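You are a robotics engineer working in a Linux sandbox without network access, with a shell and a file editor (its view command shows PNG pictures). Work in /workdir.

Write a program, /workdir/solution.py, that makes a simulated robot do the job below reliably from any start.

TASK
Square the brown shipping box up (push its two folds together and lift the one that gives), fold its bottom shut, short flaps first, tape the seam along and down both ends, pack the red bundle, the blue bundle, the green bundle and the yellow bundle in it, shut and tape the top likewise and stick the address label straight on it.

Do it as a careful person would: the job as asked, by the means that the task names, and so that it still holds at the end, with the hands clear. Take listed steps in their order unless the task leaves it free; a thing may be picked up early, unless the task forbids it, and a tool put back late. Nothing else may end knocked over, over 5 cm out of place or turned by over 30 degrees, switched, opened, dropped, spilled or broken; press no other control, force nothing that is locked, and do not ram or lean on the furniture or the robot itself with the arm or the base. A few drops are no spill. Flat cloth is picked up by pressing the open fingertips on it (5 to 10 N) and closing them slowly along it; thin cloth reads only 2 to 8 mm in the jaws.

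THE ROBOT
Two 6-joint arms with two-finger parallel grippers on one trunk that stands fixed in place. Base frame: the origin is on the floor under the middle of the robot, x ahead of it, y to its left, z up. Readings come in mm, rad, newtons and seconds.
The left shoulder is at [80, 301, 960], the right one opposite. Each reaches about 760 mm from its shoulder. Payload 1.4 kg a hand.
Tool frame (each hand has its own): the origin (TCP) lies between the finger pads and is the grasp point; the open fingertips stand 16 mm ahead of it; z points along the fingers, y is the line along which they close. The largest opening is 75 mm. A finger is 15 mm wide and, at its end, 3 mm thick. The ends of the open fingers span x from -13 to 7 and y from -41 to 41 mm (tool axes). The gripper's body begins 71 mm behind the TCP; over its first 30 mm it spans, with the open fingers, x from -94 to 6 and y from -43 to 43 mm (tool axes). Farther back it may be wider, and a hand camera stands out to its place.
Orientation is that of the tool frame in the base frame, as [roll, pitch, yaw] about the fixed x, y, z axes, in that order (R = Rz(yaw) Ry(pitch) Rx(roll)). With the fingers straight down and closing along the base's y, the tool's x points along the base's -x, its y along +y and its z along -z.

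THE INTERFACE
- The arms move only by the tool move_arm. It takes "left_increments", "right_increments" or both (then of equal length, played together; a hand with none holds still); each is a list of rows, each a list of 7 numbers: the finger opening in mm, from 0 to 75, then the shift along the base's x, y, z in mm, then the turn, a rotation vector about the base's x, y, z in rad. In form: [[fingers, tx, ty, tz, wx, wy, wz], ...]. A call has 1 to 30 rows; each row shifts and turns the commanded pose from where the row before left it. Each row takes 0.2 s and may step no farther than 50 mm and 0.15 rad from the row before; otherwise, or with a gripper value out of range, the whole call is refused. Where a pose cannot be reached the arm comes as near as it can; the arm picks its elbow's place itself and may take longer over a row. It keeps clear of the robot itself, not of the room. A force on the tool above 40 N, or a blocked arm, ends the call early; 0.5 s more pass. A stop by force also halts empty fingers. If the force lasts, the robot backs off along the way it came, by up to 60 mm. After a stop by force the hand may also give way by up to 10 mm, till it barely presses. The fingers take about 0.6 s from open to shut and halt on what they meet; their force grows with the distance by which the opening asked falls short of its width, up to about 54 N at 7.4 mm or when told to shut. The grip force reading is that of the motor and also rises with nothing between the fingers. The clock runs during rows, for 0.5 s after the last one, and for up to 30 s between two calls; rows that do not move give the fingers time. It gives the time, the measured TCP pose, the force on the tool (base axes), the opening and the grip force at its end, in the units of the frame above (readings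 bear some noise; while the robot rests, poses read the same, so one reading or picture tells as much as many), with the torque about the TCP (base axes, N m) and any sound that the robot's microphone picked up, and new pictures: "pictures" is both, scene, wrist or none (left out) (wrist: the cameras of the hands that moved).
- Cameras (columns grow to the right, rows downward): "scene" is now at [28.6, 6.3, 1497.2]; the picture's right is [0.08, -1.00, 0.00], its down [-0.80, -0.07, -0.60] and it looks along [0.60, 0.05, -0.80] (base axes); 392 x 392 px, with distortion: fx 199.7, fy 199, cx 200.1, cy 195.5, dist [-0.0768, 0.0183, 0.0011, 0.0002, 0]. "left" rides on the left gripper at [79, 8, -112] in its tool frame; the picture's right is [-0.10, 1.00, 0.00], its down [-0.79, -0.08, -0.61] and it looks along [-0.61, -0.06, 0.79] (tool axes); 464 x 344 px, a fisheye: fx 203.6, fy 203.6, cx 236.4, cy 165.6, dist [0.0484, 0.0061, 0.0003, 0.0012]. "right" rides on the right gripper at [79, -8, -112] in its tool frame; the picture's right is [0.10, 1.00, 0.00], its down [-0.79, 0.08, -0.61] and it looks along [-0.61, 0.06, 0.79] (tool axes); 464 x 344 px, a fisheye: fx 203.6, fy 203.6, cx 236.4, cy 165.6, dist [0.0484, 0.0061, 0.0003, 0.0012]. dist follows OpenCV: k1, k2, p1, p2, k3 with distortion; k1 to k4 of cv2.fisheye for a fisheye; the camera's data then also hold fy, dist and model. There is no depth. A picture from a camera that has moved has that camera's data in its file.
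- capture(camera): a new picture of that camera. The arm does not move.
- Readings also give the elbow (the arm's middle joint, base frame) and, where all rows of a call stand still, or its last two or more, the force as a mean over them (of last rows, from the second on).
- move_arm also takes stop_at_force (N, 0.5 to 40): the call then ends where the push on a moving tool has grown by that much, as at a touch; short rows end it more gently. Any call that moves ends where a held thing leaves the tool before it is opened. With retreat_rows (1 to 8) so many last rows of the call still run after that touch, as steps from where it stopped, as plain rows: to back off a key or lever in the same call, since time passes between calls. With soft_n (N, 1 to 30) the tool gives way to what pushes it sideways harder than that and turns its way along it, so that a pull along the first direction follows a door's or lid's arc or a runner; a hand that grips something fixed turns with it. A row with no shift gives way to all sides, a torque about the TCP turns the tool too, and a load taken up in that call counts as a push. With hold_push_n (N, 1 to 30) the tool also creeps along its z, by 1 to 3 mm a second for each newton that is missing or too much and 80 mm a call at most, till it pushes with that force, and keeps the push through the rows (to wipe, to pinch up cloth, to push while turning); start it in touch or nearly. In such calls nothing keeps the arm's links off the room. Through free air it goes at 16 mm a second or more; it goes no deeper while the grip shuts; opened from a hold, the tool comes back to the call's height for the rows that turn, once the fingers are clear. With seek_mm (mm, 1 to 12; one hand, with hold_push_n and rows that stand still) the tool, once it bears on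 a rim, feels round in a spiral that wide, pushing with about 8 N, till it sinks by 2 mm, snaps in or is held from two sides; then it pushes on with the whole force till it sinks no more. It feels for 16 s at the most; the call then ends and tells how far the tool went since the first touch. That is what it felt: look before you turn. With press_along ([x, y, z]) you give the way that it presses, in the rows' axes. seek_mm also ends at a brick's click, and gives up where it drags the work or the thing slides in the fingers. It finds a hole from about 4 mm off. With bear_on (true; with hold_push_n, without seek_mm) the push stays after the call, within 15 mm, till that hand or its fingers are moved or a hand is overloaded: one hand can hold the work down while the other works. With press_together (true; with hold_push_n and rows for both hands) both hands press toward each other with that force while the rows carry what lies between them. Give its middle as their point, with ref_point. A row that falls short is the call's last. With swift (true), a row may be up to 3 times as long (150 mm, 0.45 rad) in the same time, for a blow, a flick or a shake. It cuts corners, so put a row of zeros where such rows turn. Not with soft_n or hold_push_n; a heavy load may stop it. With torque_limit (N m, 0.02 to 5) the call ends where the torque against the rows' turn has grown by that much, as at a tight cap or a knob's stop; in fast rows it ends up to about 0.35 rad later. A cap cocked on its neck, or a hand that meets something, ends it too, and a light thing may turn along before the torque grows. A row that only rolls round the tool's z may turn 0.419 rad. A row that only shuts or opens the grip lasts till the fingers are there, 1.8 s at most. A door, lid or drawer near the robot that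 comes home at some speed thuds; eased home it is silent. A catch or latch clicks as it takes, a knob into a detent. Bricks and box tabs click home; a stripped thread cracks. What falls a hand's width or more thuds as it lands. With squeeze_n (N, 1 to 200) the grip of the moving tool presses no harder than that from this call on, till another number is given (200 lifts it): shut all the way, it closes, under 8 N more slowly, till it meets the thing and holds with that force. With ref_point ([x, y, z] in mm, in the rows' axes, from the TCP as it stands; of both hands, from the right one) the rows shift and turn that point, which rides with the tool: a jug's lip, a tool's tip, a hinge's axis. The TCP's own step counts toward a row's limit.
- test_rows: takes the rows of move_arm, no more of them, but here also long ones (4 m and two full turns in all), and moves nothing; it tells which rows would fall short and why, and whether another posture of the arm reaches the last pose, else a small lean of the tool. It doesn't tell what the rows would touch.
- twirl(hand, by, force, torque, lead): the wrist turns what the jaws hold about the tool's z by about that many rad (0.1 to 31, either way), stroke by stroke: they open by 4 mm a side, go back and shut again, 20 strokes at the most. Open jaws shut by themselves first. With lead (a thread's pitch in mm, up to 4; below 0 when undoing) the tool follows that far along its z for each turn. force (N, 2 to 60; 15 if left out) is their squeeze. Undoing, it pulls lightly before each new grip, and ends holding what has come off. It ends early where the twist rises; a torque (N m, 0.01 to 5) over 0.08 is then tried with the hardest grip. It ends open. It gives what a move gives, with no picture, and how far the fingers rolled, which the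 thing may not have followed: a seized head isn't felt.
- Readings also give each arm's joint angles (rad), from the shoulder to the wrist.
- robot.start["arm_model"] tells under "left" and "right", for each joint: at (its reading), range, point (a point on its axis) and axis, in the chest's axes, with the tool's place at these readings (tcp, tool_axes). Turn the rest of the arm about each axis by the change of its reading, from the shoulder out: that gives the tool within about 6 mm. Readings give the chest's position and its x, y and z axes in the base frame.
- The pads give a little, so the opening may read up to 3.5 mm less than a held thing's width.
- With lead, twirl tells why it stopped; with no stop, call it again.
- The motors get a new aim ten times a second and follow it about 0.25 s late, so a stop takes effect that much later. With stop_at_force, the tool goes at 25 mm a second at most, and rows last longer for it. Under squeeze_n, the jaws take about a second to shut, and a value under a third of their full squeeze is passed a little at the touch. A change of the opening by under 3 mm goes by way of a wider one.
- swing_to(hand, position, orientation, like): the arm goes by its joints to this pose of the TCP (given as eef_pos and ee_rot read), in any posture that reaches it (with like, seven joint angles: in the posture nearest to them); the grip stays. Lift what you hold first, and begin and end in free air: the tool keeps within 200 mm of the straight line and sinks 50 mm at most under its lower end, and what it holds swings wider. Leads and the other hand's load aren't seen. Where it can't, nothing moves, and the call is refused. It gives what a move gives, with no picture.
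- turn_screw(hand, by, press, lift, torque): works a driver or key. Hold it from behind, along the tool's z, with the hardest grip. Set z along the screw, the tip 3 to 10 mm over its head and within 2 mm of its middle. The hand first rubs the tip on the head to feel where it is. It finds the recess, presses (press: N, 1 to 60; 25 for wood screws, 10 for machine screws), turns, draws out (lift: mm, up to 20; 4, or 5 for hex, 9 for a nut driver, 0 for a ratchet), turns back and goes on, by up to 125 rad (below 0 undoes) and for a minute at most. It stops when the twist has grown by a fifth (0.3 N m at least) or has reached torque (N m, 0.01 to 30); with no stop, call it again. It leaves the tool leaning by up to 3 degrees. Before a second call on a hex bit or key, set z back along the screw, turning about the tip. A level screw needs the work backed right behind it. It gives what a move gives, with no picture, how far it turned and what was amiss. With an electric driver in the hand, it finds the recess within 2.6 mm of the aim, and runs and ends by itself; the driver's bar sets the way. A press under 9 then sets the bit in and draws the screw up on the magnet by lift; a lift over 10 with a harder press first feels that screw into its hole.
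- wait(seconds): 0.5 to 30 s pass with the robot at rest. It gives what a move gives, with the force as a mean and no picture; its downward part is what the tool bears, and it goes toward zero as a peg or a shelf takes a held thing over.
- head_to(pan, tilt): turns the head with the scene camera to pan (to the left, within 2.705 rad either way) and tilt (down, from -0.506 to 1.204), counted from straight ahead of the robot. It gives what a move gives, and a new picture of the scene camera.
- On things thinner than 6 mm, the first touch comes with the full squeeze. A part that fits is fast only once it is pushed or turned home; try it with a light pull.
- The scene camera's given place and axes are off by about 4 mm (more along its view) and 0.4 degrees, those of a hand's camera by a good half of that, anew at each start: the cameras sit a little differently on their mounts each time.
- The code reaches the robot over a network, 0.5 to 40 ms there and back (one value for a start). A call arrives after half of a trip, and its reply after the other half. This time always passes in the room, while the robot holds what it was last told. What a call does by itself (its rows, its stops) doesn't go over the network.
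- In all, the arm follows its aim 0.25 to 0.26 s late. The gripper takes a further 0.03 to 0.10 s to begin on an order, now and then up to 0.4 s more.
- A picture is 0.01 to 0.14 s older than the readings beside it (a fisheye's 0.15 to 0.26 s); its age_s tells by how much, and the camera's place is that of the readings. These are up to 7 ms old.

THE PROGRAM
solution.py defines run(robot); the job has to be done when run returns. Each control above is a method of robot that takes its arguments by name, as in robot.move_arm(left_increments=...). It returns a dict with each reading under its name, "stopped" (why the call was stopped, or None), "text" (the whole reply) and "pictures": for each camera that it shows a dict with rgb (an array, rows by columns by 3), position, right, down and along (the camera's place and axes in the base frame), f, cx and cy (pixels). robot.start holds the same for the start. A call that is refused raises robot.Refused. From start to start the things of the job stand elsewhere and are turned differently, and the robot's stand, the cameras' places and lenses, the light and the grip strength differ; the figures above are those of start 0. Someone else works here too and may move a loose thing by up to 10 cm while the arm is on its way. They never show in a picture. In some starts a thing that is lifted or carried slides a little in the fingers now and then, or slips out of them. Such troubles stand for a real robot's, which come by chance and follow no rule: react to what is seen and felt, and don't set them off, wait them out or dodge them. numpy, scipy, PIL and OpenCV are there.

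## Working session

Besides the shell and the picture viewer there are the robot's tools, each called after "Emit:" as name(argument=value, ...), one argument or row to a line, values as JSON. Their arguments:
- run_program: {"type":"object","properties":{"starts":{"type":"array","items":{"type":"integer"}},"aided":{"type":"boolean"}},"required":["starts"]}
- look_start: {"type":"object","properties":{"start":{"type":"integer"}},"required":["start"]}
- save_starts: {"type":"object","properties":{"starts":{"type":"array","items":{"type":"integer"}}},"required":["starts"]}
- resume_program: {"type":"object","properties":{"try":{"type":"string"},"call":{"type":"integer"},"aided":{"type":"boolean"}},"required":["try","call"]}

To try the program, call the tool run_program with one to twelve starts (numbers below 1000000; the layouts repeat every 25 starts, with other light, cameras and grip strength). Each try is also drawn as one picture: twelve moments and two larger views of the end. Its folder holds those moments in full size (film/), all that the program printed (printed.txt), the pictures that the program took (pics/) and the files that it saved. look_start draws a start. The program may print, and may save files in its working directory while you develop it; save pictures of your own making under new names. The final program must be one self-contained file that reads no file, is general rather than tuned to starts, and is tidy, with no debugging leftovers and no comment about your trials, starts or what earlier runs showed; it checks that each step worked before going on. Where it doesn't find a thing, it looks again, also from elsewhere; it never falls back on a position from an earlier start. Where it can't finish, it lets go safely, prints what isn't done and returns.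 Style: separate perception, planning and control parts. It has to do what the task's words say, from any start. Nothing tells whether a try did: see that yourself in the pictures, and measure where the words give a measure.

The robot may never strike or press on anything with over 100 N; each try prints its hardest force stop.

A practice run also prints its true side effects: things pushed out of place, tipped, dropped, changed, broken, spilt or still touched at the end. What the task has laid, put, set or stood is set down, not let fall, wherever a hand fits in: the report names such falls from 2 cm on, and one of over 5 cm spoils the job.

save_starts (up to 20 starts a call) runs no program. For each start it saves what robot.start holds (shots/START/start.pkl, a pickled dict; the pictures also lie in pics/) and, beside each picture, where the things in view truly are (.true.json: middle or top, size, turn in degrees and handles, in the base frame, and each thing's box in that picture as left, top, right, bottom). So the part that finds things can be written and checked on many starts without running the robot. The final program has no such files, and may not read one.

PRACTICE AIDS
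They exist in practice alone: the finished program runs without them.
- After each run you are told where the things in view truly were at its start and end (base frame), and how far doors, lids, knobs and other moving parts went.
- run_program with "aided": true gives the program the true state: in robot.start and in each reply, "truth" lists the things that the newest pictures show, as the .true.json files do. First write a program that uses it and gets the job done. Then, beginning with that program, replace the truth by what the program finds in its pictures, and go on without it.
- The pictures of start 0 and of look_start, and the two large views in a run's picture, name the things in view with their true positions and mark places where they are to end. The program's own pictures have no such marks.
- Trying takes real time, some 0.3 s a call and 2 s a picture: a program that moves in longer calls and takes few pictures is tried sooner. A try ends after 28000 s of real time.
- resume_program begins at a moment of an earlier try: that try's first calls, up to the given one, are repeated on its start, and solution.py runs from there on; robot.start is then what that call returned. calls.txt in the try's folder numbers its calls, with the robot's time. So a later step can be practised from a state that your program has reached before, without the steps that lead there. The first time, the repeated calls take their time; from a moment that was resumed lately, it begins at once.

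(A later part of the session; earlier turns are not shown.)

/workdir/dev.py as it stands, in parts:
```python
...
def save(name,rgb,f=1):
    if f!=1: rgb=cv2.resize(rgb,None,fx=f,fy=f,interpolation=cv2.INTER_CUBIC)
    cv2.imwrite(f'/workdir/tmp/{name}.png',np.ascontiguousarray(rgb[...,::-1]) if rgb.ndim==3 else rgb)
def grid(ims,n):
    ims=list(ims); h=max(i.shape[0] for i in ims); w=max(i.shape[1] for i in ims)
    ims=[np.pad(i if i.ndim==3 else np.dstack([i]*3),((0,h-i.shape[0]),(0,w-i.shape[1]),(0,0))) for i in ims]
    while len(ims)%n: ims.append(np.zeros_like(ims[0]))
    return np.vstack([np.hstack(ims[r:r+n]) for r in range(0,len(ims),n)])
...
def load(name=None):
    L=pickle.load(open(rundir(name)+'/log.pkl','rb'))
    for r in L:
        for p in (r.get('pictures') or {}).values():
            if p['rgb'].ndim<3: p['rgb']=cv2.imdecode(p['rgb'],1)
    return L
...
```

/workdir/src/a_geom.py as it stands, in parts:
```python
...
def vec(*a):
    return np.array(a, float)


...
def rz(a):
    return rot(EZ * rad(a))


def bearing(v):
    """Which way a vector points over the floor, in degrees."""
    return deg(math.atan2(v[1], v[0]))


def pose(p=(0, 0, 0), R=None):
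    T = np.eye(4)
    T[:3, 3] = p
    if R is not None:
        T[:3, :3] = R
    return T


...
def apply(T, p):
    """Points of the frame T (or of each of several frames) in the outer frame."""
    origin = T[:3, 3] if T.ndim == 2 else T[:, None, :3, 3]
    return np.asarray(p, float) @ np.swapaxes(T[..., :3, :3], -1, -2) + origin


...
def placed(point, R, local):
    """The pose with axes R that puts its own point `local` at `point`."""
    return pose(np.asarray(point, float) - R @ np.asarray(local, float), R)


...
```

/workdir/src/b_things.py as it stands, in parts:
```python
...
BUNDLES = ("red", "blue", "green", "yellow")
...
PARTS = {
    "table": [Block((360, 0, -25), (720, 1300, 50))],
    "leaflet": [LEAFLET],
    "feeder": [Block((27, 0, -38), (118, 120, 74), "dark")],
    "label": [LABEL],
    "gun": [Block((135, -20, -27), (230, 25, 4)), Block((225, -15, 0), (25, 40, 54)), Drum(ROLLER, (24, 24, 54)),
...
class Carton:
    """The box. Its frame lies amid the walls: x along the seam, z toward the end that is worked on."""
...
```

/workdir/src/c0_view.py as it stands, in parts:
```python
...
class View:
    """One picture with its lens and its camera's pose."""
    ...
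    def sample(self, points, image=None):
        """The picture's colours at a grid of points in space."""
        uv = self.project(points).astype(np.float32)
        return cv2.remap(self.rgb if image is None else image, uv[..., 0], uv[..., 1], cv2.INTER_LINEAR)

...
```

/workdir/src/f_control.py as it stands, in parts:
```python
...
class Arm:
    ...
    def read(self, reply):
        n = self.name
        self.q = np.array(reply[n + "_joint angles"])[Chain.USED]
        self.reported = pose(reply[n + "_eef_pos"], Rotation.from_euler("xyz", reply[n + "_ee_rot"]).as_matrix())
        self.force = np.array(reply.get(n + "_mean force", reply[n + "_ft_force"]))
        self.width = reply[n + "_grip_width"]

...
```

Emit:
run_program(
  starts=[0,1,2,3,5,7,8,9],
  aided=true,
)

```text
start 0: the program ran to its end; ended at 37 s after 16 calls; force stops 0; side effects: none; picture: runs/037_start0/film.png
truly, at the start (base frame, mm): red bundle middle [516.0, 282.0, 757.0], turned -23.0 degrees; brown shipping box inside top [465.0, 60.0, 828.0], turned -90.0 degrees; blue bundle middle [388.0, 471.0, 757.0], turned 88.0 degrees; green bundle middle [700.0, 239.0, 757.0], turned 84.0 degrees; yellow bundle middle [550.0, 419.0, 757.0], turned -30.0 degrees; address label middle [569.0, -488.0, 815.0], turned -80.0 degrees; brown shipping box back bottom flap middle [416.0, -110.0, 752.0], turned to 0.0 degrees (shut 90.0, open 0.0); brown shipping box front bottom flap middle [416.0, 60.0, 742.0], turned to 0.0 degrees (shut 90.0, open 0.0); brown shipping box left bottom flap middle [420.0, 95.0, 749.0], turned to 0.0 degrees (shut 90.0, open 0.0); brown shipping box back wall middle [510.0, -110.0, 752.0], turned to 178.0 degrees (shut 90.0, open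 0.0); brown shipping box left wall middle [510.0, 95.0, 749.0], turned to 2.0 degrees (shut 90.0, open 0.0); brown shipping box left top flap middle [600.0, 95.0, 749.0], turned to 0.0 degrees (shut 90.0, open 0.0); brown shipping box back top flap middle [604.0, -110.0, 752.0], turned to 0.0 degrees (shut 90.0, open 0.0); blue tape gun middle [536.0, -290.0, 769.0], turned -5.0 degrees
truly, at the end (base frame, mm): brown shipping box middle [510.0, 60.0, 742.0], turned -90.0 degrees; red bundle middle [516.0, 282.0, 757.0], turned -23.0 degrees; brown shipping box inside top [465.0, 60.0, 828.0], turned -90.0 degrees; blue bundle middle [388.0, 471.0, 757.0], turned 88.0 degrees; green bundle middle [700.0, 239.0, 757.0], turned 84.0 degrees; yellow bundle middle [550.0, 419.0, 757.0], turned -30.0 degrees; address label middle [569.0, -488.0, 815.0], turned -80.0 degrees; brown shipping box right bottom flap middle [420.0, -145.0, 745.0], turned to -0.0 degrees (shut 90.0, open 0.0); blue tape gun middle [536.0, -290.0, 769.0], turned -5.0 degrees; brown shipping box back bottom flap middle [416.0, -110.0, 752.0], turned to 0.0 degrees (shut 90.0, open 0.0); brown shipping box left bottom flap middle [420.0, 95.0, 749.0], turned to 0.0 degrees (shut 90.0, open 0.0); label feeder middle [594.0, -484.0, 777.0], turned -80.0 degrees; brown shipping box right wall middle [510.0, -145.0, 745.0], turned to 2.0 degrees (shut 90.0, open 0.0); brown shipping box left wall middle [510.0, 95.0, 749.0], turned to 2.0 degrees (shut 90.0, open 0.0); brown shipping box front bottom flap middle [416.0, 60.0, 742.0], turned to 0.0 degrees (shut 90.0, open 0.0); brown shipping box back wall middle [510.0, -110.0, 752.0], turned to 178.0 degrees (shut 90.0, open 0.0)
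truly, parts that move: brown shipping box back bottom flap turns from 90 (shut) to 0 (open) degrees: 0 at the start, 0 to 0 on the way, 0 at the end; brown shipping box front bottom flap turns from 90 (shut) to 0 (open) degrees: 0 at the start, 0 to 0 on the way, 0 at the end; brown shipping box left bottom flap turns from 90 (shut) to 0 (open) degrees: 0 at the start, 0 to 0 on the way, 0 at the end; brown shipping box back wall turns from 90 (shut) to 0 (open) degrees: 178 at the start, 178 to 178 on the way, 178 at the end; brown shipping box left wall turns from 90 (shut) to 0 (open) degrees: 2 at the start, 2 to 2 on the way, 2 at the end; brown shipping box left top flap turns from 90 (shut) to 0 (open) degrees: 0 at the start, 0 to 0 on the way, 0 at the end; brown shipping box back top flap turns from 90 (shut) to 0 (open) degrees: 0 at the start, 0 to 0 on the way, 0 at the end; brown shipping box front top flap turns from 90 (shut) to 0 (open) degrees: 0 at the start, 0 to 0 on the way, 0 at the end

start 1: the program ran to its end; ended at 46 s after 17 calls; force stops 0; side effects: none; picture: runs/037_start1/film.png
truly, at the start (base frame, mm): red bundle middle [452.0, 400.0, 757.0], turned 2.0 degrees; brown shipping box inside top [454.0, 226.0, 828.0], turned -91.0 degrees; blue bundle middle [502.0, 543.0, 757.0], turned 126.0 degrees; green bundle middle [739.0, 366.0, 757.0], turned -144.0 degrees; yellow bundle middle [625.0, 480.0, 757.0], turned 85.0 degrees; address label middle [511.0, -349.0, 815.0], turned -108.0 degrees; brown shipping box back bottom flap middle [402.0, 57.0, 752.0], turned to 0.0 degrees (shut 90.0, open 0.0); brown shipping box back wall middle [496.0, 55.0, 752.0], turned to 178.0 degrees (shut 90.0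, open 0.0); brown shipping box front bottom flap middle [404.0, 227.0, 742.0], turned to 0.0 degrees (shut 90.0, open 0.0); brown shipping box left bottom flap middle [409.0, 262.0, 749.0], turned to 0.0 degrees (shut 90.0, open 0.0); brown shipping box back top flap middle [590.0, 54.0, 752.0], turned to 0.0 degrees (shut 90.0, open 0.0); brown shipping box left wall middle [499.0, 260.0, 749.0], turned to 2.0 degrees (shut 90.0, open 0.0); blue tape gun middle [565.0, -145.0, 769.0], turned -6.0 degrees; brown shipping box left top flap middle [589.0, 259.0, 749.0], turned to 0.0 degrees (shut 90.0, open 0.0)
truly, at the end (base frame, mm): brown shipping box middle [498.0, 225.0, 742.0], turned -91.0 degrees; red bundle middle [452.0, 400.0, 757.0], turned 2.0 degrees; brown shipping box inside top [454.0, 226.0, 828.0], turned -91.0 degrees; blue bundle middle [502.0, 543.0, 757.0], turned 126.0 degrees; green bundle middle [739.0, 366.0, 757.0], turned -144.0 degrees; yellow bundle middle [625.0, 480.0, 757.0], turned 85.0 degrees; address label middle [511.0, -349.0, 815.0], turned -108.0 degrees; brown shipping box left bottom flap middle [409.0, 262.0, 749.0], turned to 0.0 degrees (shut 90.0, open 0.0); brown shipping box front bottom flap middle [404.0, 227.0, 742.0], turned to 0.0 degrees (shut 90.0, open 0.0); brown shipping box left wall middle [499.0, 260.0, 749.0], turned to 2.0 degrees (shut 90.0, open 0.0); label feeder middle [536.0, -357.0, 777.0], turned -108.0 degrees; brown shipping box left top flap middle [589.0, 259.0, 749.0], turned to 0.0 degrees (shut 90.0, open 0.0); brown shipping box front top flap middle [592.0, 224.0, 742.0], turned to 0.0 degrees (shut 90.0, open 0.0); brown shipping box back bottom flap middle [402.0, 57.0, 752.0],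 turned to 0.0 degrees (shut 90.0, open 0.0); brown shipping box back wall middle [496.0, 55.0, 752.0], turned to 178.0 degrees (shut 90.0, open 0.0); blue tape gun middle [565.0, -145.0, 769.0], turned -6.0 degrees
truly, parts that move: brown shipping box back bottom flap turns from 90 (shut) to 0 (open) degrees: 0 at the start, 0 to 0 on the way, 0 at the end; brown shipping box back wall turns from 90 (shut) to 0 (open) degrees: 178 at the start, 178 to 178 on the way, 178 at the end; brown shipping box front bottom flap turns from 90 (shut) to 0 (open) degrees: 0 at the start, 0 to 0 on the way, 0 at the end; brown shipping box left bottom flap turns from 90 (shut) to 0 (open) degrees: 0 at the start, 0 to 0 on the way, 0 at the end; brown shipping box back top flap turns from 90 (shut) to 0 (open) degrees: 0 at the start, 0 to 0 on the way, 0 at the end; brown shipping box left wall turns from 90 (shut) to 0 (open) degrees: 2 at the start, 2 to 2 on the way, 2 at the end; brown shipping box left top flap turns from 90 (shut) to 0 (open) degrees: 0 at the start, 0 to 0 on the way, 0 at the end; brown shipping box front top flap turns from 90 (shut) to 0 (open) degrees: 0 at the start, 0 to 0 on the way, 0 at the end

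start 2: the program ran to its end; ended at 3 s after 2 calls; force stops 0; side effects: none; picture: runs/037_start2/film.png
truly, at the start (base frame, mm): red bundle middle [523.0, 386.0, 757.0], turned -17.0 degrees; brown shipping box inside top [391.0, 93.0, 828.0], turned -97.0 degrees; blue bundle middle [322.0, 364.0, 757.0], turned 124.0 degrees; green bundle middle [534.0, 267.0, 757.0], turned 179.0 degrees; yellow bundle middle [424.0, 489.0, 757.0], turned 170.0 degrees; address label middle [500.0, -427.0, 815.0], turned -103.0 degrees; blue tape gun middle [436.0, -279.0, 769.0], turned -1.0 degrees; label feeder middle [525.0, -433.0, 777.0], turned -103.0 degrees; brown shipping box right bottom flap middle [322.0, -106.0, 745.0], turned to -0.0 degrees (shut 90.0, open 0.0); brown shipping box right wall middle [411.0, -116.0, 745.0], turned to 2.0 degrees (shut 90.0, open 0.0); brown shipping box back bottom flap middle [322.0, -70.0, 752.0], turned to 0.0 degrees (shut 90.0, open 0.0); brown shipping box back wall middle [416.0, -81.0, 752.0], turned to 178.0 degrees (shut 90.0, open 0.0); brown shipping box back top flap middle [509.0, -92.0, 752.0], turned to 0.0 degrees (shut 90.0, open 0.0)
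truly, at the end (base frame, mm): red bundle middle [523.0, 386.0, 757.0], turned -17.0 degrees; brown shipping box inside top [391.0, 93.0, 828.0], turned -97.0 degrees; blue bundle middle [322.0, 364.0, 757.0], turned 124.0 degrees; green bundle middle [534.0, 267.0, 757.0], turned 179.0 degrees; yellow bundle middle [424.0, 489.0, 757.0], turned 170.0 degrees; address label middle [500.0, -427.0, 815.0], turned -103.0 degrees; label feeder middle [525.0, -433.0, 777.0], turned -103.0 degrees
truly, parts that move: brown shipping box right bottom flap turns from 90 (shut) to 0 (open) degrees: -0 at the start, -0 to -0 on the way, -0 at the end; brown shipping box right wall turns from 90 (shut) to 0 (open) degrees: 2 at the start, 2 to 2 on the way, 2 at the end; brown shipping box back bottom flap turns from 90 (shut) to 0 (open) degrees: 0 at the start, 0 to 0 on the way, 0 at the end; brown shipping box back wall turns from 90 (shut) to 0 (open) degrees: 178 at the start, 178 to 178 on the way, 178 at the end; brown shipping box back top flap turns from 90 (shut) to 0 (open) degrees: 0 at the start, 0 to 0 on the way, 0 at the end

start 3: the program ran to its end; ended at 47 s after 17 calls; force stops 0; side effects: none; picture: runs/037_start3/film.png
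truly, at the start (base frame, mm): red bundle middle [430.0, 460.0, 757.0], turned -5.0 degrees; brown shipping box inside top [406.0, 252.0, 828.0], turned -81.0 degrees; blue bundle middle [467.0, 596.0, 757.0], turned -151.0 degrees; green bundle middle [678.0, 374.0, 757.0], turned -30.0 degrees; yellow bundle middle [655.0, 596.0, 757.0], turned 137.0 degrees; address label middle [406.0, -342.0, 815.0], turned -115.0 degrees; brown shipping box back bottom flap middle [384.0, 77.0, 752.0], turned to 0.0 degrees (shut 90.0, open 0.0); brown shipping box left bottom flap middle [355.0, 280.0, 749.0], turned to 0.0 degrees (shut 90.0, open 0.0); brown shipping box back wall middle [477.0, 92.0, 752.0], turned to 178.0 degrees (shut 90.0, open 0.0); brown shipping box front bottom flap middle [357.0, 244.0, 742.0], turned to 0.0 degrees (shut 90.0, open 0.0); brown shipping box left wall middle [444.0, 294.0, 749.0], turned to 2.0 degrees (shut 90.0, open 0.0); brown shipping box back top flap middle [569.0, 107.0, 752.0], turned to 0.0 degrees (shut 90.0, open 0.0); blue tape gun middle [524.0, -123.0, 769.0], turned 8.0 degrees; brown shipping box left top flap middle [533.0, 308.0, 749.0], turned to 0.0 degrees (shut 90.0, open 0.0)
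truly, at the end (base frame, mm): brown shipping box middle [450.0, 259.0, 742.0], turned -81.0 degrees; red bundle middle [430.0, 460.0, 757.0], turned -5.0 degrees; brown shipping box inside top [406.0, 252.0, 828.0], turned -81.0 degrees; blue bundle middle [467.0, 596.0, 757.0], turned -151.0 degrees; green bundle middle [678.0, 374.0, 757.0], turned -30.0 degrees; yellow bundle middle [655.0, 596.0, 757.0], turned 137.0 degrees; address label middle [406.0, -342.0, 815.0], turned -115.0 degrees; brown shipping box left bottom flap middle [355.0, 280.0, 749.0], turned to 0.0 degrees (shut 90.0, open 0.0); label feeder middle [429.0, -353.0, 777.0], turned -115.0 degrees; brown shipping box left wall middle [444.0, 294.0, 749.0], turned to 2.0 degrees (shut 90.0, open 0.0); brown shipping box front bottom flap middle [357.0, 244.0, 742.0], turned to 0.0 degrees (shut 90.0, open 0.0); brown shipping box left top flap middle [533.0, 308.0, 749.0], turned to 0.0 degrees (shut 90.0, open 0.0); brown shipping box front top flap middle [542.0, 274.0, 742.0], turned to 0.0 degrees (shut 90.0, open 0.0); brown shipping box back bottom flap middle [384.0, 77.0, 752.0], turned to 0.0 degrees (shut 90.0, open 0.0); brown shipping box back wall middle [477.0, 92.0, 752.0], turned to 178.0 degrees (shut 90.0, open 0.0); brown shipping box back top flap middle [569.0, 107.0, 752.0], turned to 0.0 degrees (shut 90.0, open 0.0)
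truly, parts that move: brown shipping box back bottom flap turns from 90 (shut) to 0 (open) degrees: 0 at the start, 0 to 0 on the way, 0 at the end; brown shipping box left bottom flap turns from 90 (shut) to 0 (open) degrees: 0 at the start, 0 to 0 on the way, 0 at the end; brown shipping box back wall turns from 90 (shut) to 0 (open) degrees: 178 at the start, 178 to 178 on the way, 178 at the end; brown shipping box front bottom flap turns from 90 (shut) to 0 (open) degrees: 0 at the start, 0 to 0 on the way, 0 at the end; brown shipping box left wall turns from 90 (shut) to 0 (open) degrees: 2 at the start, 2 to 2 on the way, 2 at the end; brown shipping box back top flap turns from 90 (shut) to 0 (open) degrees: 0 at the start, 0 to 0 on the way, 0 at the end; brown shipping box left top flap turns from 90 (shut) to 0 (open) degrees: 0 at the start, 0 to 0 on the way, 0 at the end; brown shipping box front top flap turns from 90 (shut) to 0 (open) degrees: 0 at the start, 0 to 0 on the way, 0 at the end

start 5: the program ran to its end; ended at 35 s after 16 calls; force stops 0; side effects: none; picture: runs/037_start5/film.png
truly, at the start (base frame, mm): brown shipping box middle [344.0, 127.0, 742.0], turned -87.0 degrees; red bundle middle [381.0, 363.0, 757.0], turned 18.0 degrees; brown shipping box inside top [300.0, 124.0, 828.0], turned -87.0 degrees; blue bundle middle [339.0, 519.0, 757.0], turned 68.0 degrees; green bundle middle [563.0, 322.0, 757.0], turned -127.0 degrees; yellow bundle middle [517.0, 492.0, 757.0], turned -91.0 degrees; address label middle [290.0, -396.0, 815.0], turned -84.0 degrees; label feeder middle [316.0, -393.0, 777.0], turned -84.0 degrees; blue tape gun middle [421.0, -229.0, 769.0], turned 7.0 degrees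; brown shipping box right bottom flap middle [266.0, -83.0, 745.0], turned to -0.0 degrees (shut 90.0, open 0.0); brown shipping box right wall middle [356.0, -78.0, 745.0], turned to 2.0 degrees (shut 90.0, open 0.0); brown shipping box left wall middle [343.0, 162.0, 749.0], turned to 2.0 degrees (shut 90.0, open 0.0); brown shipping box left bottom flap middle [253.0, 157.0, 749.0], turned to 0.0 degrees (shut 90.0, open 0.0); brown shipping box back bottom flap middle [260.0, -48.0, 752.0], turned to 0.0 degrees (shut 90.0, open 0.0); brown shipping box back wall middle [354.0, -43.0, 752.0], turned to 178.0 degrees (shut 90.0, open 0.0); brown shipping box left top flap middle [432.0, 167.0, 749.0], turned to 0.0 degrees (shut 90.0, open 0.0)
truly, at the end (base frame, mm): brown shipping box middle [344.0, 127.0, 742.0], turned -87.0 degrees; red bundle middle [381.0, 363.0, 757.0], turned 18.0 degrees; brown shipping box inside top [300.0, 124.0, 828.0], turned -87.0 degrees; blue bundle middle [339.0, 519.0, 757.0], turned 68.0 degrees; green bundle middle [563.0, 322.0, 757.0], turned -127.0 degrees; yellow bundle middle [517.0, 492.0, 757.0], turned -91.0 degrees; address label middle [290.0, -396.0, 815.0], turned -84.0 degrees; label feeder middle [316.0, -393.0, 777.0], turned -84.0 degrees; blue tape gun middle [421.0, -229.0, 769.0], turned 7.0 degrees; brown shipping box left wall middle [343.0, 162.0, 749.0], turned to 2.0 degrees (shut 90.0, open 0.0); brown shipping box left top flap middle [432.0, 167.0, 749.0], turned to 0.0 degrees (shut 90.0, open 0.0); brown shipping box left bottom flap middle [253.0, 157.0, 749.0], turned to 0.0 degrees (shut 90.0, open 0.0); brown shipping box front top flap middle [438.0, 132.0, 742.0], turned to 0.0 degrees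 (shut 90.0, open 0.0); brown shipping box right bottom flap middle [266.0, -83.0, 745.0], turned to -0.0 degrees (shut 90.0, open 0.0); brown shipping box front bottom flap middle [251.0, 121.0, 742.0], turned to 0.0 degrees (shut 90.0, open 0.0); brown shipping box right wall middle [356.0, -78.0, 745.0], turned to 2.0 degrees (shut 90.0, open 0.0)
truly, parts that move: brown shipping box right bottom flap turns from 90 (shut) to 0 (open) degrees: -0 at the start, -0 to -0 on the way, -0 at the end; brown shipping box right wall turns from 90 (shut) to 0 (open) degrees: 2 at the start, 2 to 2 on the way, 2 at the end; brown shipping box left wall turns from 90 (shut) to 0 (open) degrees: 2 at the start, 2 to 2 on the way, 2 at the end; brown shipping box left bottom flap turns from 90 (shut) to 0 (open) degrees: 0 at the start, 0 to 0 on the way, 0 at the end; brown shipping box back bottom flap turns from 90 (shut) to 0 (open) degrees: 0 at the start, 0 to 0 on the way, 0 at the end; brown shipping box back wall turns from 90 (shut) to 0 (open) degrees: 178 at the start, 178 to 178 on the way, 178 at the end; brown shipping box left top flap turns from 90 (shut) to 0 (open) degrees: 0 at the start, 0 to 0 on the way, 0 at the end; brown shipping box back top flap turns from 90 (shut) to 0 (open) degrees: 0 at the start, 0 to 0 on the way, 0 at the end

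start 7: the program ran to its end; ended at 37 s after 15 calls; force stops 0; side effects: none; picture: runs/037_start7/film.png
truly, at the start (base frame, mm): red bundle middle [385.0, 399.0, 757.0], turned 132.0 degrees; brown shipping box inside top [335.0, 173.0, 828.0], turned -95.0 degrees; blue bundle middle [354.0, 515.0, 757.0], turned 179.0 degrees; green bundle middle [553.0, 409.0, 757.0], turned 147.0 degrees; yellow bundle middle [568.0, 540.0, 757.0], turned -28.0 degrees; address label middle [324.0, -383.0, 815.0], turned -86.0 degrees; brown shipping box back bottom flap middle [270.0, 8.0, 752.0], turned to 0.0 degrees (shut 90.0, open 0.0); brown shipping box back wall middle [363.0, -1.0, 752.0], turned to 178.0 degrees (shut 90.0, open 0.0); brown shipping box front bottom flap middle [286.0, 177.0, 742.0], turned to 0.0 degrees (shut 90.0, open 0.0); brown shipping box left bottom flap middle [293.0, 212.0, 749.0], turned to 0.0 degrees (shut 90.0, open 0.0); brown shipping box back top flap middle [456.0, -10.0, 752.0], turned to 0.0 degrees (shut 90.0, open 0.0); brown shipping box left wall middle [383.0, 203.0, 749.0], turned to 2.0 degrees (shut 90.0, open 0.0); brown shipping box front top flap middle [473.0, 160.0, 742.0], turned to 0.0 degrees (shut 90.0, open 0.0); brown shipping box left top flap middle [472.0, 195.0, 749.0], turned to 0.0 degrees (shut 90.0, open 0.0); blue tape gun middle [402.0, -191.0, 769.0], turned -9.0 degrees
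truly, at the end (base frame, mm): brown shipping box middle [379.0, 168.0, 742.0], turned -95.0 degrees; red bundle middle [385.0, 399.0, 757.0], turned 132.0 degrees; brown shipping box inside top [335.0, 173.0, 828.0], turned -95.0 degrees; blue bundle middle [354.0, 515.0, 757.0], turned 179.0 degrees; green bundle middle [553.0, 409.0, 757.0], turned 147.0 degrees; yellow bundle middle [568.0, 540.0, 757.0], turned -28.0 degrees; address label middle [324.0, -383.0, 815.0], turned -86.0 degrees; label feeder middle [350.0, -381.0, 777.0], turned -86.0 degrees; brown shipping box left wall middle [383.0, 203.0, 749.0], turned to 2.0 degrees (shut 90.0, open 0.0); brown shipping box left bottom flap middle [293.0, 212.0, 749.0], turned to 0.0 degrees (shut 90.0, open 0.0); blue tape gun middle [402.0, -191.0, 769.0], turned -9.0 degrees; brown shipping box left top flap middle [472.0, 195.0, 749.0], turned to 0.0 degrees (shut 90.0, open 0.0); brown shipping box front bottom flap middle [286.0, 177.0, 742.0], turned to 0.0 degrees (shut 90.0, open 0.0); brown shipping box front top flap middle [473.0, 160.0, 742.0], turned to 0.0 degrees (shut 90.0, open 0.0); brown shipping box right wall middle [360.0, -36.0, 745.0], turned to 2.0 degrees (shut 90.0, open 0.0); brown shipping box right top flap middle [449.0, -44.0, 745.0], turned to -0.0 degrees (shut 90.0, open 0.0)
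truly, parts that move: brown shipping box back bottom flap turns from 90 (shut) to 0 (open) degrees: 0 at the start, 0 to 0 on the way, 0 at the end; brown shipping box back wall turns from 90 (shut) to 0 (open) degrees: 178 at the start, 178 to 178 on the way, 178 at the end; brown shipping box front bottom flap turns from 90 (shut) to 0 (open) degrees: 0 at the start, 0 to 0 on the way, 0 at the end; brown shipping box left bottom flap turns from 90 (shut) to 0 (open) degrees: 0 at the start, 0 to 0 on the way, 0 at the end; brown shipping box back top flap turns from 90 (shut) to 0 (open) degrees: 0 at the start, 0 to 0 on the way, 0 at the end; brown shipping box left wall turns from 90 (shut) to 0 (open) degrees: 2 at the start, 2 to 2 on the way, 2 at the end; brown shipping box front top flap turns from 90 (shut) to 0 (open) degrees: 0 at the start, 0 to 0 on the way, 0 at the end; brown shipping box left top flap turns from 90 (shut) to 0 (open) degrees: 0 at the start, 0 to 0 on the way, 0 at the end

start 8: the program ran to its end; ended at 32 s after 16 calls; force stops 0; side effects: none; picture: runs/037_start8/film.png
truly, at the start (base frame, mm): brown shipping box middle [441.0, 46.0, 742.0], turned -63.0 degrees; red bundle middle [370.0, 320.0, 757.0], turned 34.0 degrees; brown shipping box inside top [402.0, 25.0, 828.0], turned -63.0 degrees; blue bundle middle [444.0, 486.0, 757.0], turned -174.0 degrees; green bundle middle [591.0, 252.0, 757.0], turned 143.0 degrees; yellow bundle middle [657.0, 386.0, 757.0], turned 25.0 degrees; address label middle [402.0, -512.0, 815.0], turned -74.0 degrees; label feeder middle [427.0, -505.0, 777.0], turned -74.0 degrees; blue tape gun middle [500.0, -320.0, 769.0], turned 4.0 degrees; brown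 shipping box left wall middle [425.0, 77.0, 749.0], turned to 2.0 degrees (shut 90.0, open 0.0); brown shipping box left top flap middle [505.0, 118.0, 749.0], turned to 0.0 degrees (shut 90.0, open 0.0); brown shipping box left bottom flap middle [345.0, 36.0, 749.0], turned to 0.0 degrees (shut 90.0, open 0.0); brown shipping box front top flap middle [525.0, 89.0, 742.0], turned to 0.0 degrees (shut 90.0, open 0.0); brown shipping box right bottom flap middle [455.0, -178.0, 745.0], turned to -0.0 degrees (shut 90.0, open 0.0); brown shipping box back bottom flap middle [436.0, -148.0, 752.0], turned to 0.0 degrees (shut 90.0, open 0.0); brown shipping box front bottom flap middle [358.0, 3.0, 742.0], turned to 0.0 degrees (shut 90.0, open 0.0)
truly, at the end (base frame, mm): brown shipping box middle [441.0, 46.0, 742.0], turned -63.0 degrees; red bundle middle [370.0, 320.0, 757.0], turned 34.0 degrees; brown shipping box inside top [402.0, 25.0, 828.0], turned -63.0 degrees; blue bundle middle [444.0, 486.0, 757.0], turned -174.0 degrees; green bundle middle [591.0, 252.0, 757.0], turned 143.0 degrees; yellow bundle middle [657.0, 386.0, 757.0], turned 25.0 degrees; address label middle [402.0, -512.0, 815.0], turned -74.0 degrees; brown shipping box left wall middle [425.0, 77.0, 749.0], turned to 2.0 degrees (shut 90.0, open 0.0); brown shipping box left bottom flap middle [345.0, 36.0, 749.0], turned to 0.0 degrees (shut 90.0, open 0.0); brown shipping box left top flap middle [505.0, 118.0, 749.0], turned to 0.0 degrees (shut 90.0, open 0.0); brown shipping box front bottom flap middle [358.0, 3.0, 742.0], turned to 0.0 degrees (shut 90.0, open 0.0); brown shipping box front top flap middle [525.0, 89.0, 742.0], turned to 0.0 degrees (shut 90.0, open 0.0);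 label feeder middle [427.0, -505.0, 777.0], turned -74.0 degrees; blue tape gun middle [500.0, -320.0, 769.0], turned 4.0 degrees; brown shipping box right bottom flap middle [455.0, -178.0, 745.0], turned to -0.0 degrees (shut 90.0, open 0.0); brown shipping box back bottom flap middle [436.0, -148.0, 752.0], turned to 0.0 degrees (shut 90.0, open 0.0)
truly, parts that move: brown shipping box left wall turns from 90 (shut) to 0 (open) degrees: 2 at the start, 2 to 2 on the way, 2 at the end; brown shipping box left top flap turns from 90 (shut) to 0 (open) degrees: 0 at the start, 0 to 0 on the way, 0 at the end; brown shipping box left bottom flap turns from 90 (shut) to 0 (open) degrees: 0 at the start, 0 to 0 on the way, 0 at the end; brown shipping box front top flap turns from 90 (shut) to 0 (open) degrees: 0 at the start, 0 to 0 on the way, 0 at the end; brown shipping box right bottom flap turns from 90 (shut) to 0 (open) degrees: -0 at the start, -0 to -0 on the way, -0 at the end; brown shipping box back bottom flap turns from 90 (shut) to 0 (open) degrees: 0 at the start, 0 to 0 on the way, 0 at the end; brown shipping box front bottom flap turns from 90 (shut) to 0 (open) degrees: 0 at the start, 0 to 0 on the way, 0 at the end; brown shipping box back wall turns from 90 (shut) to 0 (open) degrees: 178 at the start, 178 to 178 on the way, 178 at the end

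start 9: the program ran to its end; ended at 37 s after 16 calls; force stops 0; side effects: none; picture: runs/037_start9/film.png
truly, at the start (base frame, mm): brown shipping box middle [472.0, 145.0, 742.0], turned -74.0 degrees; red bundle middle [683.0, 198.0, 757.0], turned 96.0 degrees; brown shipping box inside top [429.0, 133.0, 828.0], turned -74.0 degrees; blue bundle middle [477.0, 403.0, 757.0], turned 95.0 degrees; green bundle middle [574.0, 369.0, 757.0], turned 115.0 degrees; yellow bundle middle [718.0, 472.0, 757.0], turned 119.0 degrees; address label middle [557.0, -465.0, 815.0], turned -98.0 degrees; brown shipping box back bottom flap middle [427.0, -44.0, 752.0], turned to 0.0 degrees (shut 90.0, open 0.0); brown shipping box front bottom flap middle [381.0, 119.0, 742.0], turned to 0.0 degrees (shut 90.0, open 0.0); brown shipping box left bottom flap middle [376.0, 154.0, 749.0], turned to 0.0 degrees (shut 90.0, open 0.0); brown shipping box back wall middle [517.0, -19.0, 752.0], turned to 178.0 degrees (shut 90.0, open 0.0); brown shipping box left wall middle [462.0, 178.0, 749.0], turned to 2.0 degrees (shut 90.0, open 0.0); brown shipping box back top flap middle [608.0, 6.0, 752.0], turned to 0.0 degrees (shut 90.0, open 0.0); brown shipping box left top flap middle [549.0, 203.0, 749.0], turned to 0.0 degrees (shut 90.0, open 0.0); blue tape gun middle [578.0, -251.0, 769.0], turned 12.0 degrees
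truly, at the end (base frame, mm): brown shipping box middle [472.0, 145.0, 742.0], turned -74.0 degrees; red bundle middle [683.0, 198.0, 757.0], turned 96.0 degrees; brown shipping box inside top [429.0, 133.0, 828.0], turned -74.0 degrees; blue bundle middle [477.0, 403.0, 757.0], turned 95.0 degrees; green bundle middle [574.0, 369.0, 757.0], turned 115.0 degrees; yellow bundle middle [718.0, 472.0, 757.0], turned 119.0 degrees; address label middle [557.0, -465.0, 815.0], turned -98.0 degrees; brown shipping box left wall middle [462.0, 178.0, 749.0], turned to 2.0 degrees (shut 90.0, open 0.0); brown shipping box left bottom flap middle [376.0, 154.0, 749.0], turned to 0.0 degrees (shut 90.0, open 0.0); brown shipping box left top flap middle [549.0, 203.0, 749.0], turned to 0.0 degrees (shut 90.0, open 0.0); brown shipping box front bottom flap middle [381.0, 119.0, 742.0], turned to 0.0 degrees (shut 90.0, open 0.0); label feeder middle [583.0, -469.0, 777.0], turned -98.0 degrees; brown shipping box front top flap middle [562.0, 170.0, 742.0], turned to 0.0 degrees (shut 90.0, open 0.0); blue tape gun middle [578.0, -251.0, 769.0], turned 12.0 degrees; brown shipping box right bottom flap middle [440.0, -77.0, 745.0], turned to -0.0 degrees (shut 90.0, open 0.0); brown shipping box back bottom flap middle [427.0, -44.0, 752.0], turned to 0.0 degrees (shut 90.0, open 0.0)
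truly, parts that move: brown shipping box back bottom flap turns from 90 (shut) to 0 (open) degrees: 0 at the start, 0 to 0 on the way, 0 at the end; brown shipping box front bottom flap turns from 90 (shut) to 0 (open) degrees: 0 at the start, 0 to 0 on the way, 0 at the end; brown shipping box left bottom flap turns from 90 (shut) to 0 (open) degrees: 0 at the start, 0 to 0 on the way, 0 at the end; brown shipping box back wall turns from 90 (shut) to 0 (open) degrees: 178 at the start, 178 to 178 on the way, 178 at the end; brown shipping box left wall turns from 90 (shut) to 0 (open) degrees: 2 at the start, 2 to 2 on the way, 2 at the end; brown shipping box back top flap turns from 90 (shut) to 0 (open) degrees: 0 at the start, 0 to 0 on the way, 0 at the end; brown shipping box left top flap turns from 90 (shut) to 0 (open) degrees: 0 at the start, 0 to 0 on the way, 0 at the end; brown shipping box right bottom flap turns from 90 (shut) to 0 (open) degrees: -0 at the start, -0 to -0 on the way, -0 at the end
```

```bash
cd /workdir; ls runs | tail -8; for d in $(ls -d runs/* | tail -8); do grep -v "| l" $d/out.txt; done; python3 - <<'E'
exec(open('/workdir/dev.py').read())
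for d in sorted(glob.glob('runs/*'))[-8:]:
    L=load(d[5:]); print(d,round(L[0]['real']%10000),round(L[-1]['real']%10000),L[-1]['time'])
print([(r['call'][:4],round(r['real']-p['real'],1),round(r['time']-p['time'],1)) for p,r in zip(L,L[1:])])
E
```

```text
037_start0
037_start1
037_start2
037_start3
037_start5
037_start7
037_start8
037_start9
  [11] ! right hand out of reach, approached as far as the arm can: row 13 (row 13: the arm would meet the other arm; short by 8.0 mm and 0.035 rad)
END call 16 real 42 cpu 1
  [5] ! left hand out of reach, approached as far as the arm can: row 13 (row 13: the arm would meet the other arm; short by 11.0 mm and 0.052 rad)
  [5] ! right hand out of reach, approached as far as the arm can: row 13 (row 13: the arm would meet the other arm; short by 10.0 mm and 0.087 rad)
END call 17 real 60 cpu 7
Traceback (most recent call last):
  File "solution.py", line 839, in run
    try: main(P)
         ~~~~^^^
  File "solution.py", line 862, in main
    t=vec(*P.truth['left wall']['centre'])+(90,-115,10)
           ~~~~~~~^^^^^^^^^^^^^
KeyError: 'left wall'
END call 2 real 3 cpu 0
  [5] ! left hand out of reach, approached as far as the arm can: row 12 (row 12: the arm would meet the other arm; short by 7.0 mm and 0.035 rad)
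END call 17 real 62 cpu 8
END call 16 real 49 cpu 1
  [5] STOP stopped in row 11 (left hand): the arm was blocked (hand on the other arm); the commanded pose is now the measured one
  [5] ! left hand out of reach, approached as far as the arm can: row 11 (row 11: the arm would meet the other arm; short by 6.0 mm and 0.035 rad)
  [5] ! right hand out of reach, approached as far as the arm can: row 11 (row 11: the arm would meet the other arm; short by 7.0 mm and 0.07 rad)
  [5] ! stops so far: 1
  [5] ! stopped in row 11 (left hand): the arm was blocked (hand on the other arm); the commanded pose is now the measured one
A C the robot stopped a move (stopped in row 11 (left hand): the arm was blocked (hand on the other arm); the commanded pose is now the measured one)
  [6] ! stops so far: 1
  [7] ! stops so far: 1
  [8] ! stops so far: 1
  [9] ! stops so far: 1
  [10] ! stops so far: 1
  [11] ! stops so far: 1
  [12] ! stops so far: 1
  [13] ! stops so far: 1
  [14] ! stops so far: 1
  [15] ! stops so far: 1
END call 15 real 40 cpu 1
  [11] ! left hand out of reach, approached as far as the arm can: row 12 (row 12: the arm would meet the other arm; short by 6.0 mm and 0.052 rad)
  [13] ! right hand out of reach, approached as far as the arm can: row 1 (row 1: the arm would meet the other arm; short by 9.0 mm and 0.035 rad)
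  [15] ! left hand out of reach, approached as far as the arm can: row 15 (row 15: joint 4 at its end (1 is at the shoulder); short by 11.0 mm and 0.07 rad)
END call 16 real 49 cpu 1
  [5] ! left hand out of reach, approached as far as the arm can: row 12 (row 12: the arm would meet the other arm; short by 12.0 mm and 0.052 rad)
  [5] ! right hand out of reach, approached as far as the arm can: row 12 (row 12: the arm would meet the other arm; short by 12.0 mm and 0.105 rad)
END call 16 real 44 cpu 1
runs/037_start0 1028 1070 36.7
runs/037_start1 996 1056 46.4
runs/037_start2 1030 1033 3.2
runs/037_start3 996 1058 47.2
runs/037_start5 996 1045 34.8
runs/037_start7 1031 1072 36.6
runs/037_start8 996 1044 32.5
runs/037_start9 1024 1068 36.8
[('move', 2.0, 3.6), ('head', 2.6, 1.0), ('move', 2.6, 4.5), ('move', 4.6, 0.7), ('move', 3.7, 3.0), ('move', 3.5, 0.7), ('move', 1.6, 2.8), ('move', 3.1, 0.8), ('move', 3.5, 6.4), ('move', 3.0, 0.7), ('move', 2.0, 3.1), ('move', 3.1, 0.8), ('move', 1.5, 2.9), ('move', 2.7, 0.7), ('move', 2.2, 4.4), ('move', 2.3, 0.7)]
```

```bash
cd /workdir
cat >> dev.py <<'E'
def truths(L):
    T={}
    for r in L:
        for t in r.get('truth') or []: T[t['name'].replace('brown shipping box','').strip() or 'box']=t
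    return T
def true_places(T):
    P={}
    for k,t in T.items():
        if 'bundle' in k: P[k.split()[0]]=pose(t['centre'],rz(t['yaw']))
        if k=='blue tape gun': P['gun']=placed(t['centre'],rz(t['yaw']),(93.5,17,0))
        if k=='address label': P['label']=P['feeder']=pose(t['centre'],rz(t['yaw']+90))
    return P
def true_flat(T):
    t=T['back wall']; d=np.subtract(T['left wall']['centre'],t['pivot']); yaw=bearing(d)
    return Carton(pose(vec(*t['pivot'][:2],740)+rz(yaw)@vec(205,0,0),rz(yaw-90)),Carton.LYING,2.)
E
cat > tmp/m.py <<'E'
exec(open('/workdir/dev.py').read())
def hs(c):
    c=c/c.sum(-1,keepdims=True)*3; u=(2*c[...,0]-c[...,1]-c[...,2])/3; w=(c[...,1]-c[...,2])/3**.5
    return f'{np.degrees(np.arctan2(w,u)):.0f}/{np.hypot(u,w):.2f}'
ims=[]
for i in (0,1,2,3,5,7,8,9):
    L=load(f'037_start{i}'); T=truths(L); P=true_places(T); v=View([r for r in L if r.get('tag')=='scene'][0]['pictures']['scene'])
    def col(T,p): return np.median(v.sample(apply(T,np.array([p],float))).reshape(-1,3),0)
    tab=col(np.eye(4),[(650,-380,740),(720,-330,740),(780,-400,740),(800,-450,740),(800,600,740)]); allm=np.median(v.rgb,(0,1))
    o=dict(all=allm,handle=col(P['gun'],[(0,0,16)]),core=col(P['gun'],[(129,27,24)]),roll=col(P['gun'],[(129,73,24)]),side=col(P['gun'],[(80,50,0)]),feed=col(P['label'],[(72,0,0)]),lab=col(P['label'],[(-15,0,0)]),wh=col(P['red'],[(36,0,17)]))
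    for c in BUNDLES: o[c[0]]=col(P[c],[(0,0,17)])
    if i!=2: o['box']=col(true_flat(T).foot,[(0,-80,14)])
    print(i,tab,*[f'{k} {hs(c/tab)}/{(c/tab).mean():.2f}' for k,c in o.items()])
    if i in(1,8): ims+=[r['pictures']['left' if i==1 else 'right']['rgb'] for r in L if r.get('tag')=='cal']
save('a',grid(ims,4),.7)
E
python3 tmp/m.py
```

```text
0 [176. 176. 176.] all 44/0.05/0.88 handle -145/0.44/0.79 core -146/0.50/0.77 roll 31/0.53/0.82 side 27/0.58/0.46 feed -135/0.07/0.56 lab 0/0.00/1.45 wh 0/0.00/1.44 r 4/0.66/0.86 b -141/0.47/0.99 g 122/0.34/0.74 y 59/0.45/1.18 box 33/0.30/1.00
1 [125. 134. 131.] all 40/0.04/1.15 handle -146/0.45/0.73 core -146/0.53/0.70 roll 31/0.42/0.82 side 29/0.60/0.49 feed -149/0.08/0.53 lab -26/0.01/1.83 wh 6/0.08/1.73 r 2/0.74/0.78 b -140/0.51/0.84 g 124/0.35/0.68 y 49/0.59/1.18 box 33/0.30/0.94
2 [126. 128. 128.] all 35/0.06/0.99 handle -144/0.42/1.00 core -145/0.53/0.86 roll 29/0.61/0.98 side 27/0.53/0.56 feed -135/0.05/0.63 lab 11/0.01/1.96 wh 0/0.01/1.99 r 1/0.72/1.05 b -141/0.46/1.22 g 123/0.33/0.99 y 56/0.50/1.58
3 [151. 157. 156.] all 47/0.04/1.06 handle -145/0.43/0.78 core -145/0.54/0.69 roll 31/0.50/0.84 side 29/0.39/0.50 feed -137/0.05/0.61 lab -162/0.01/1.61 wh -128/0.00/1.62 r 3/0.70/0.82 b -139/0.35/0.95 g 121/0.33/0.72 y 51/0.49/1.20 box 33/0.31/0.96
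5 [117. 111. 107.] all 137/0.04/1.07 handle -146/0.51/0.85 core -148/0.58/0.78 roll 35/0.55/0.85 side 31/0.54/0.49 feed -172/0.10/0.60 lab 157/0.05/1.12 wh 162/0.02/1.92 r 3/0.67/0.89 b -144/0.54/0.91 g 128/0.44/0.77 y 57/0.59/1.29 box 42/0.26/1.03
7 [160. 154. 143.] all 14/0.04/1.07 handle -144/0.44/0.81 core -146/0.48/0.78 roll 31/0.59/0.86 side 28/0.55/0.50 feed -153/0.04/0.60 lab -145/0.05/1.66 wh -154/0.04/1.65 r 4/0.73/0.84 b -142/0.48/0.85 g 116/0.38/0.75 y 53/0.53/1.21 box 34/0.32/0.98
8 [137. 132. 117.] all 14/0.04/1.26 handle -145/0.47/0.88 core -146/0.49/0.84 roll 31/0.54/0.95 side 28/0.60/0.54 feed -130/0.05/0.66 lab -136/0.07/1.95 wh -121/0.03/1.89 r 3/0.73/0.95 b -140/0.45/1.02 g 122/0.37/0.84 y 51/0.53/1.32 box 33/0.31/1.07
9 [166. 157. 148.] all 39/0.03/1.06 handle -144/0.40/0.75 core -146/0.50/0.71 roll 31/0.43/0.83 side 28/0.52/0.47 feed -41/0.02/0.55 lab -154/0.06/1.61 wh -178/0.04/1.59 r 2/0.74/0.76 b -141/0.46/0.91 g 124/0.35/0.77 y 52/0.55/1.14 box 33/0.30/0.94
```

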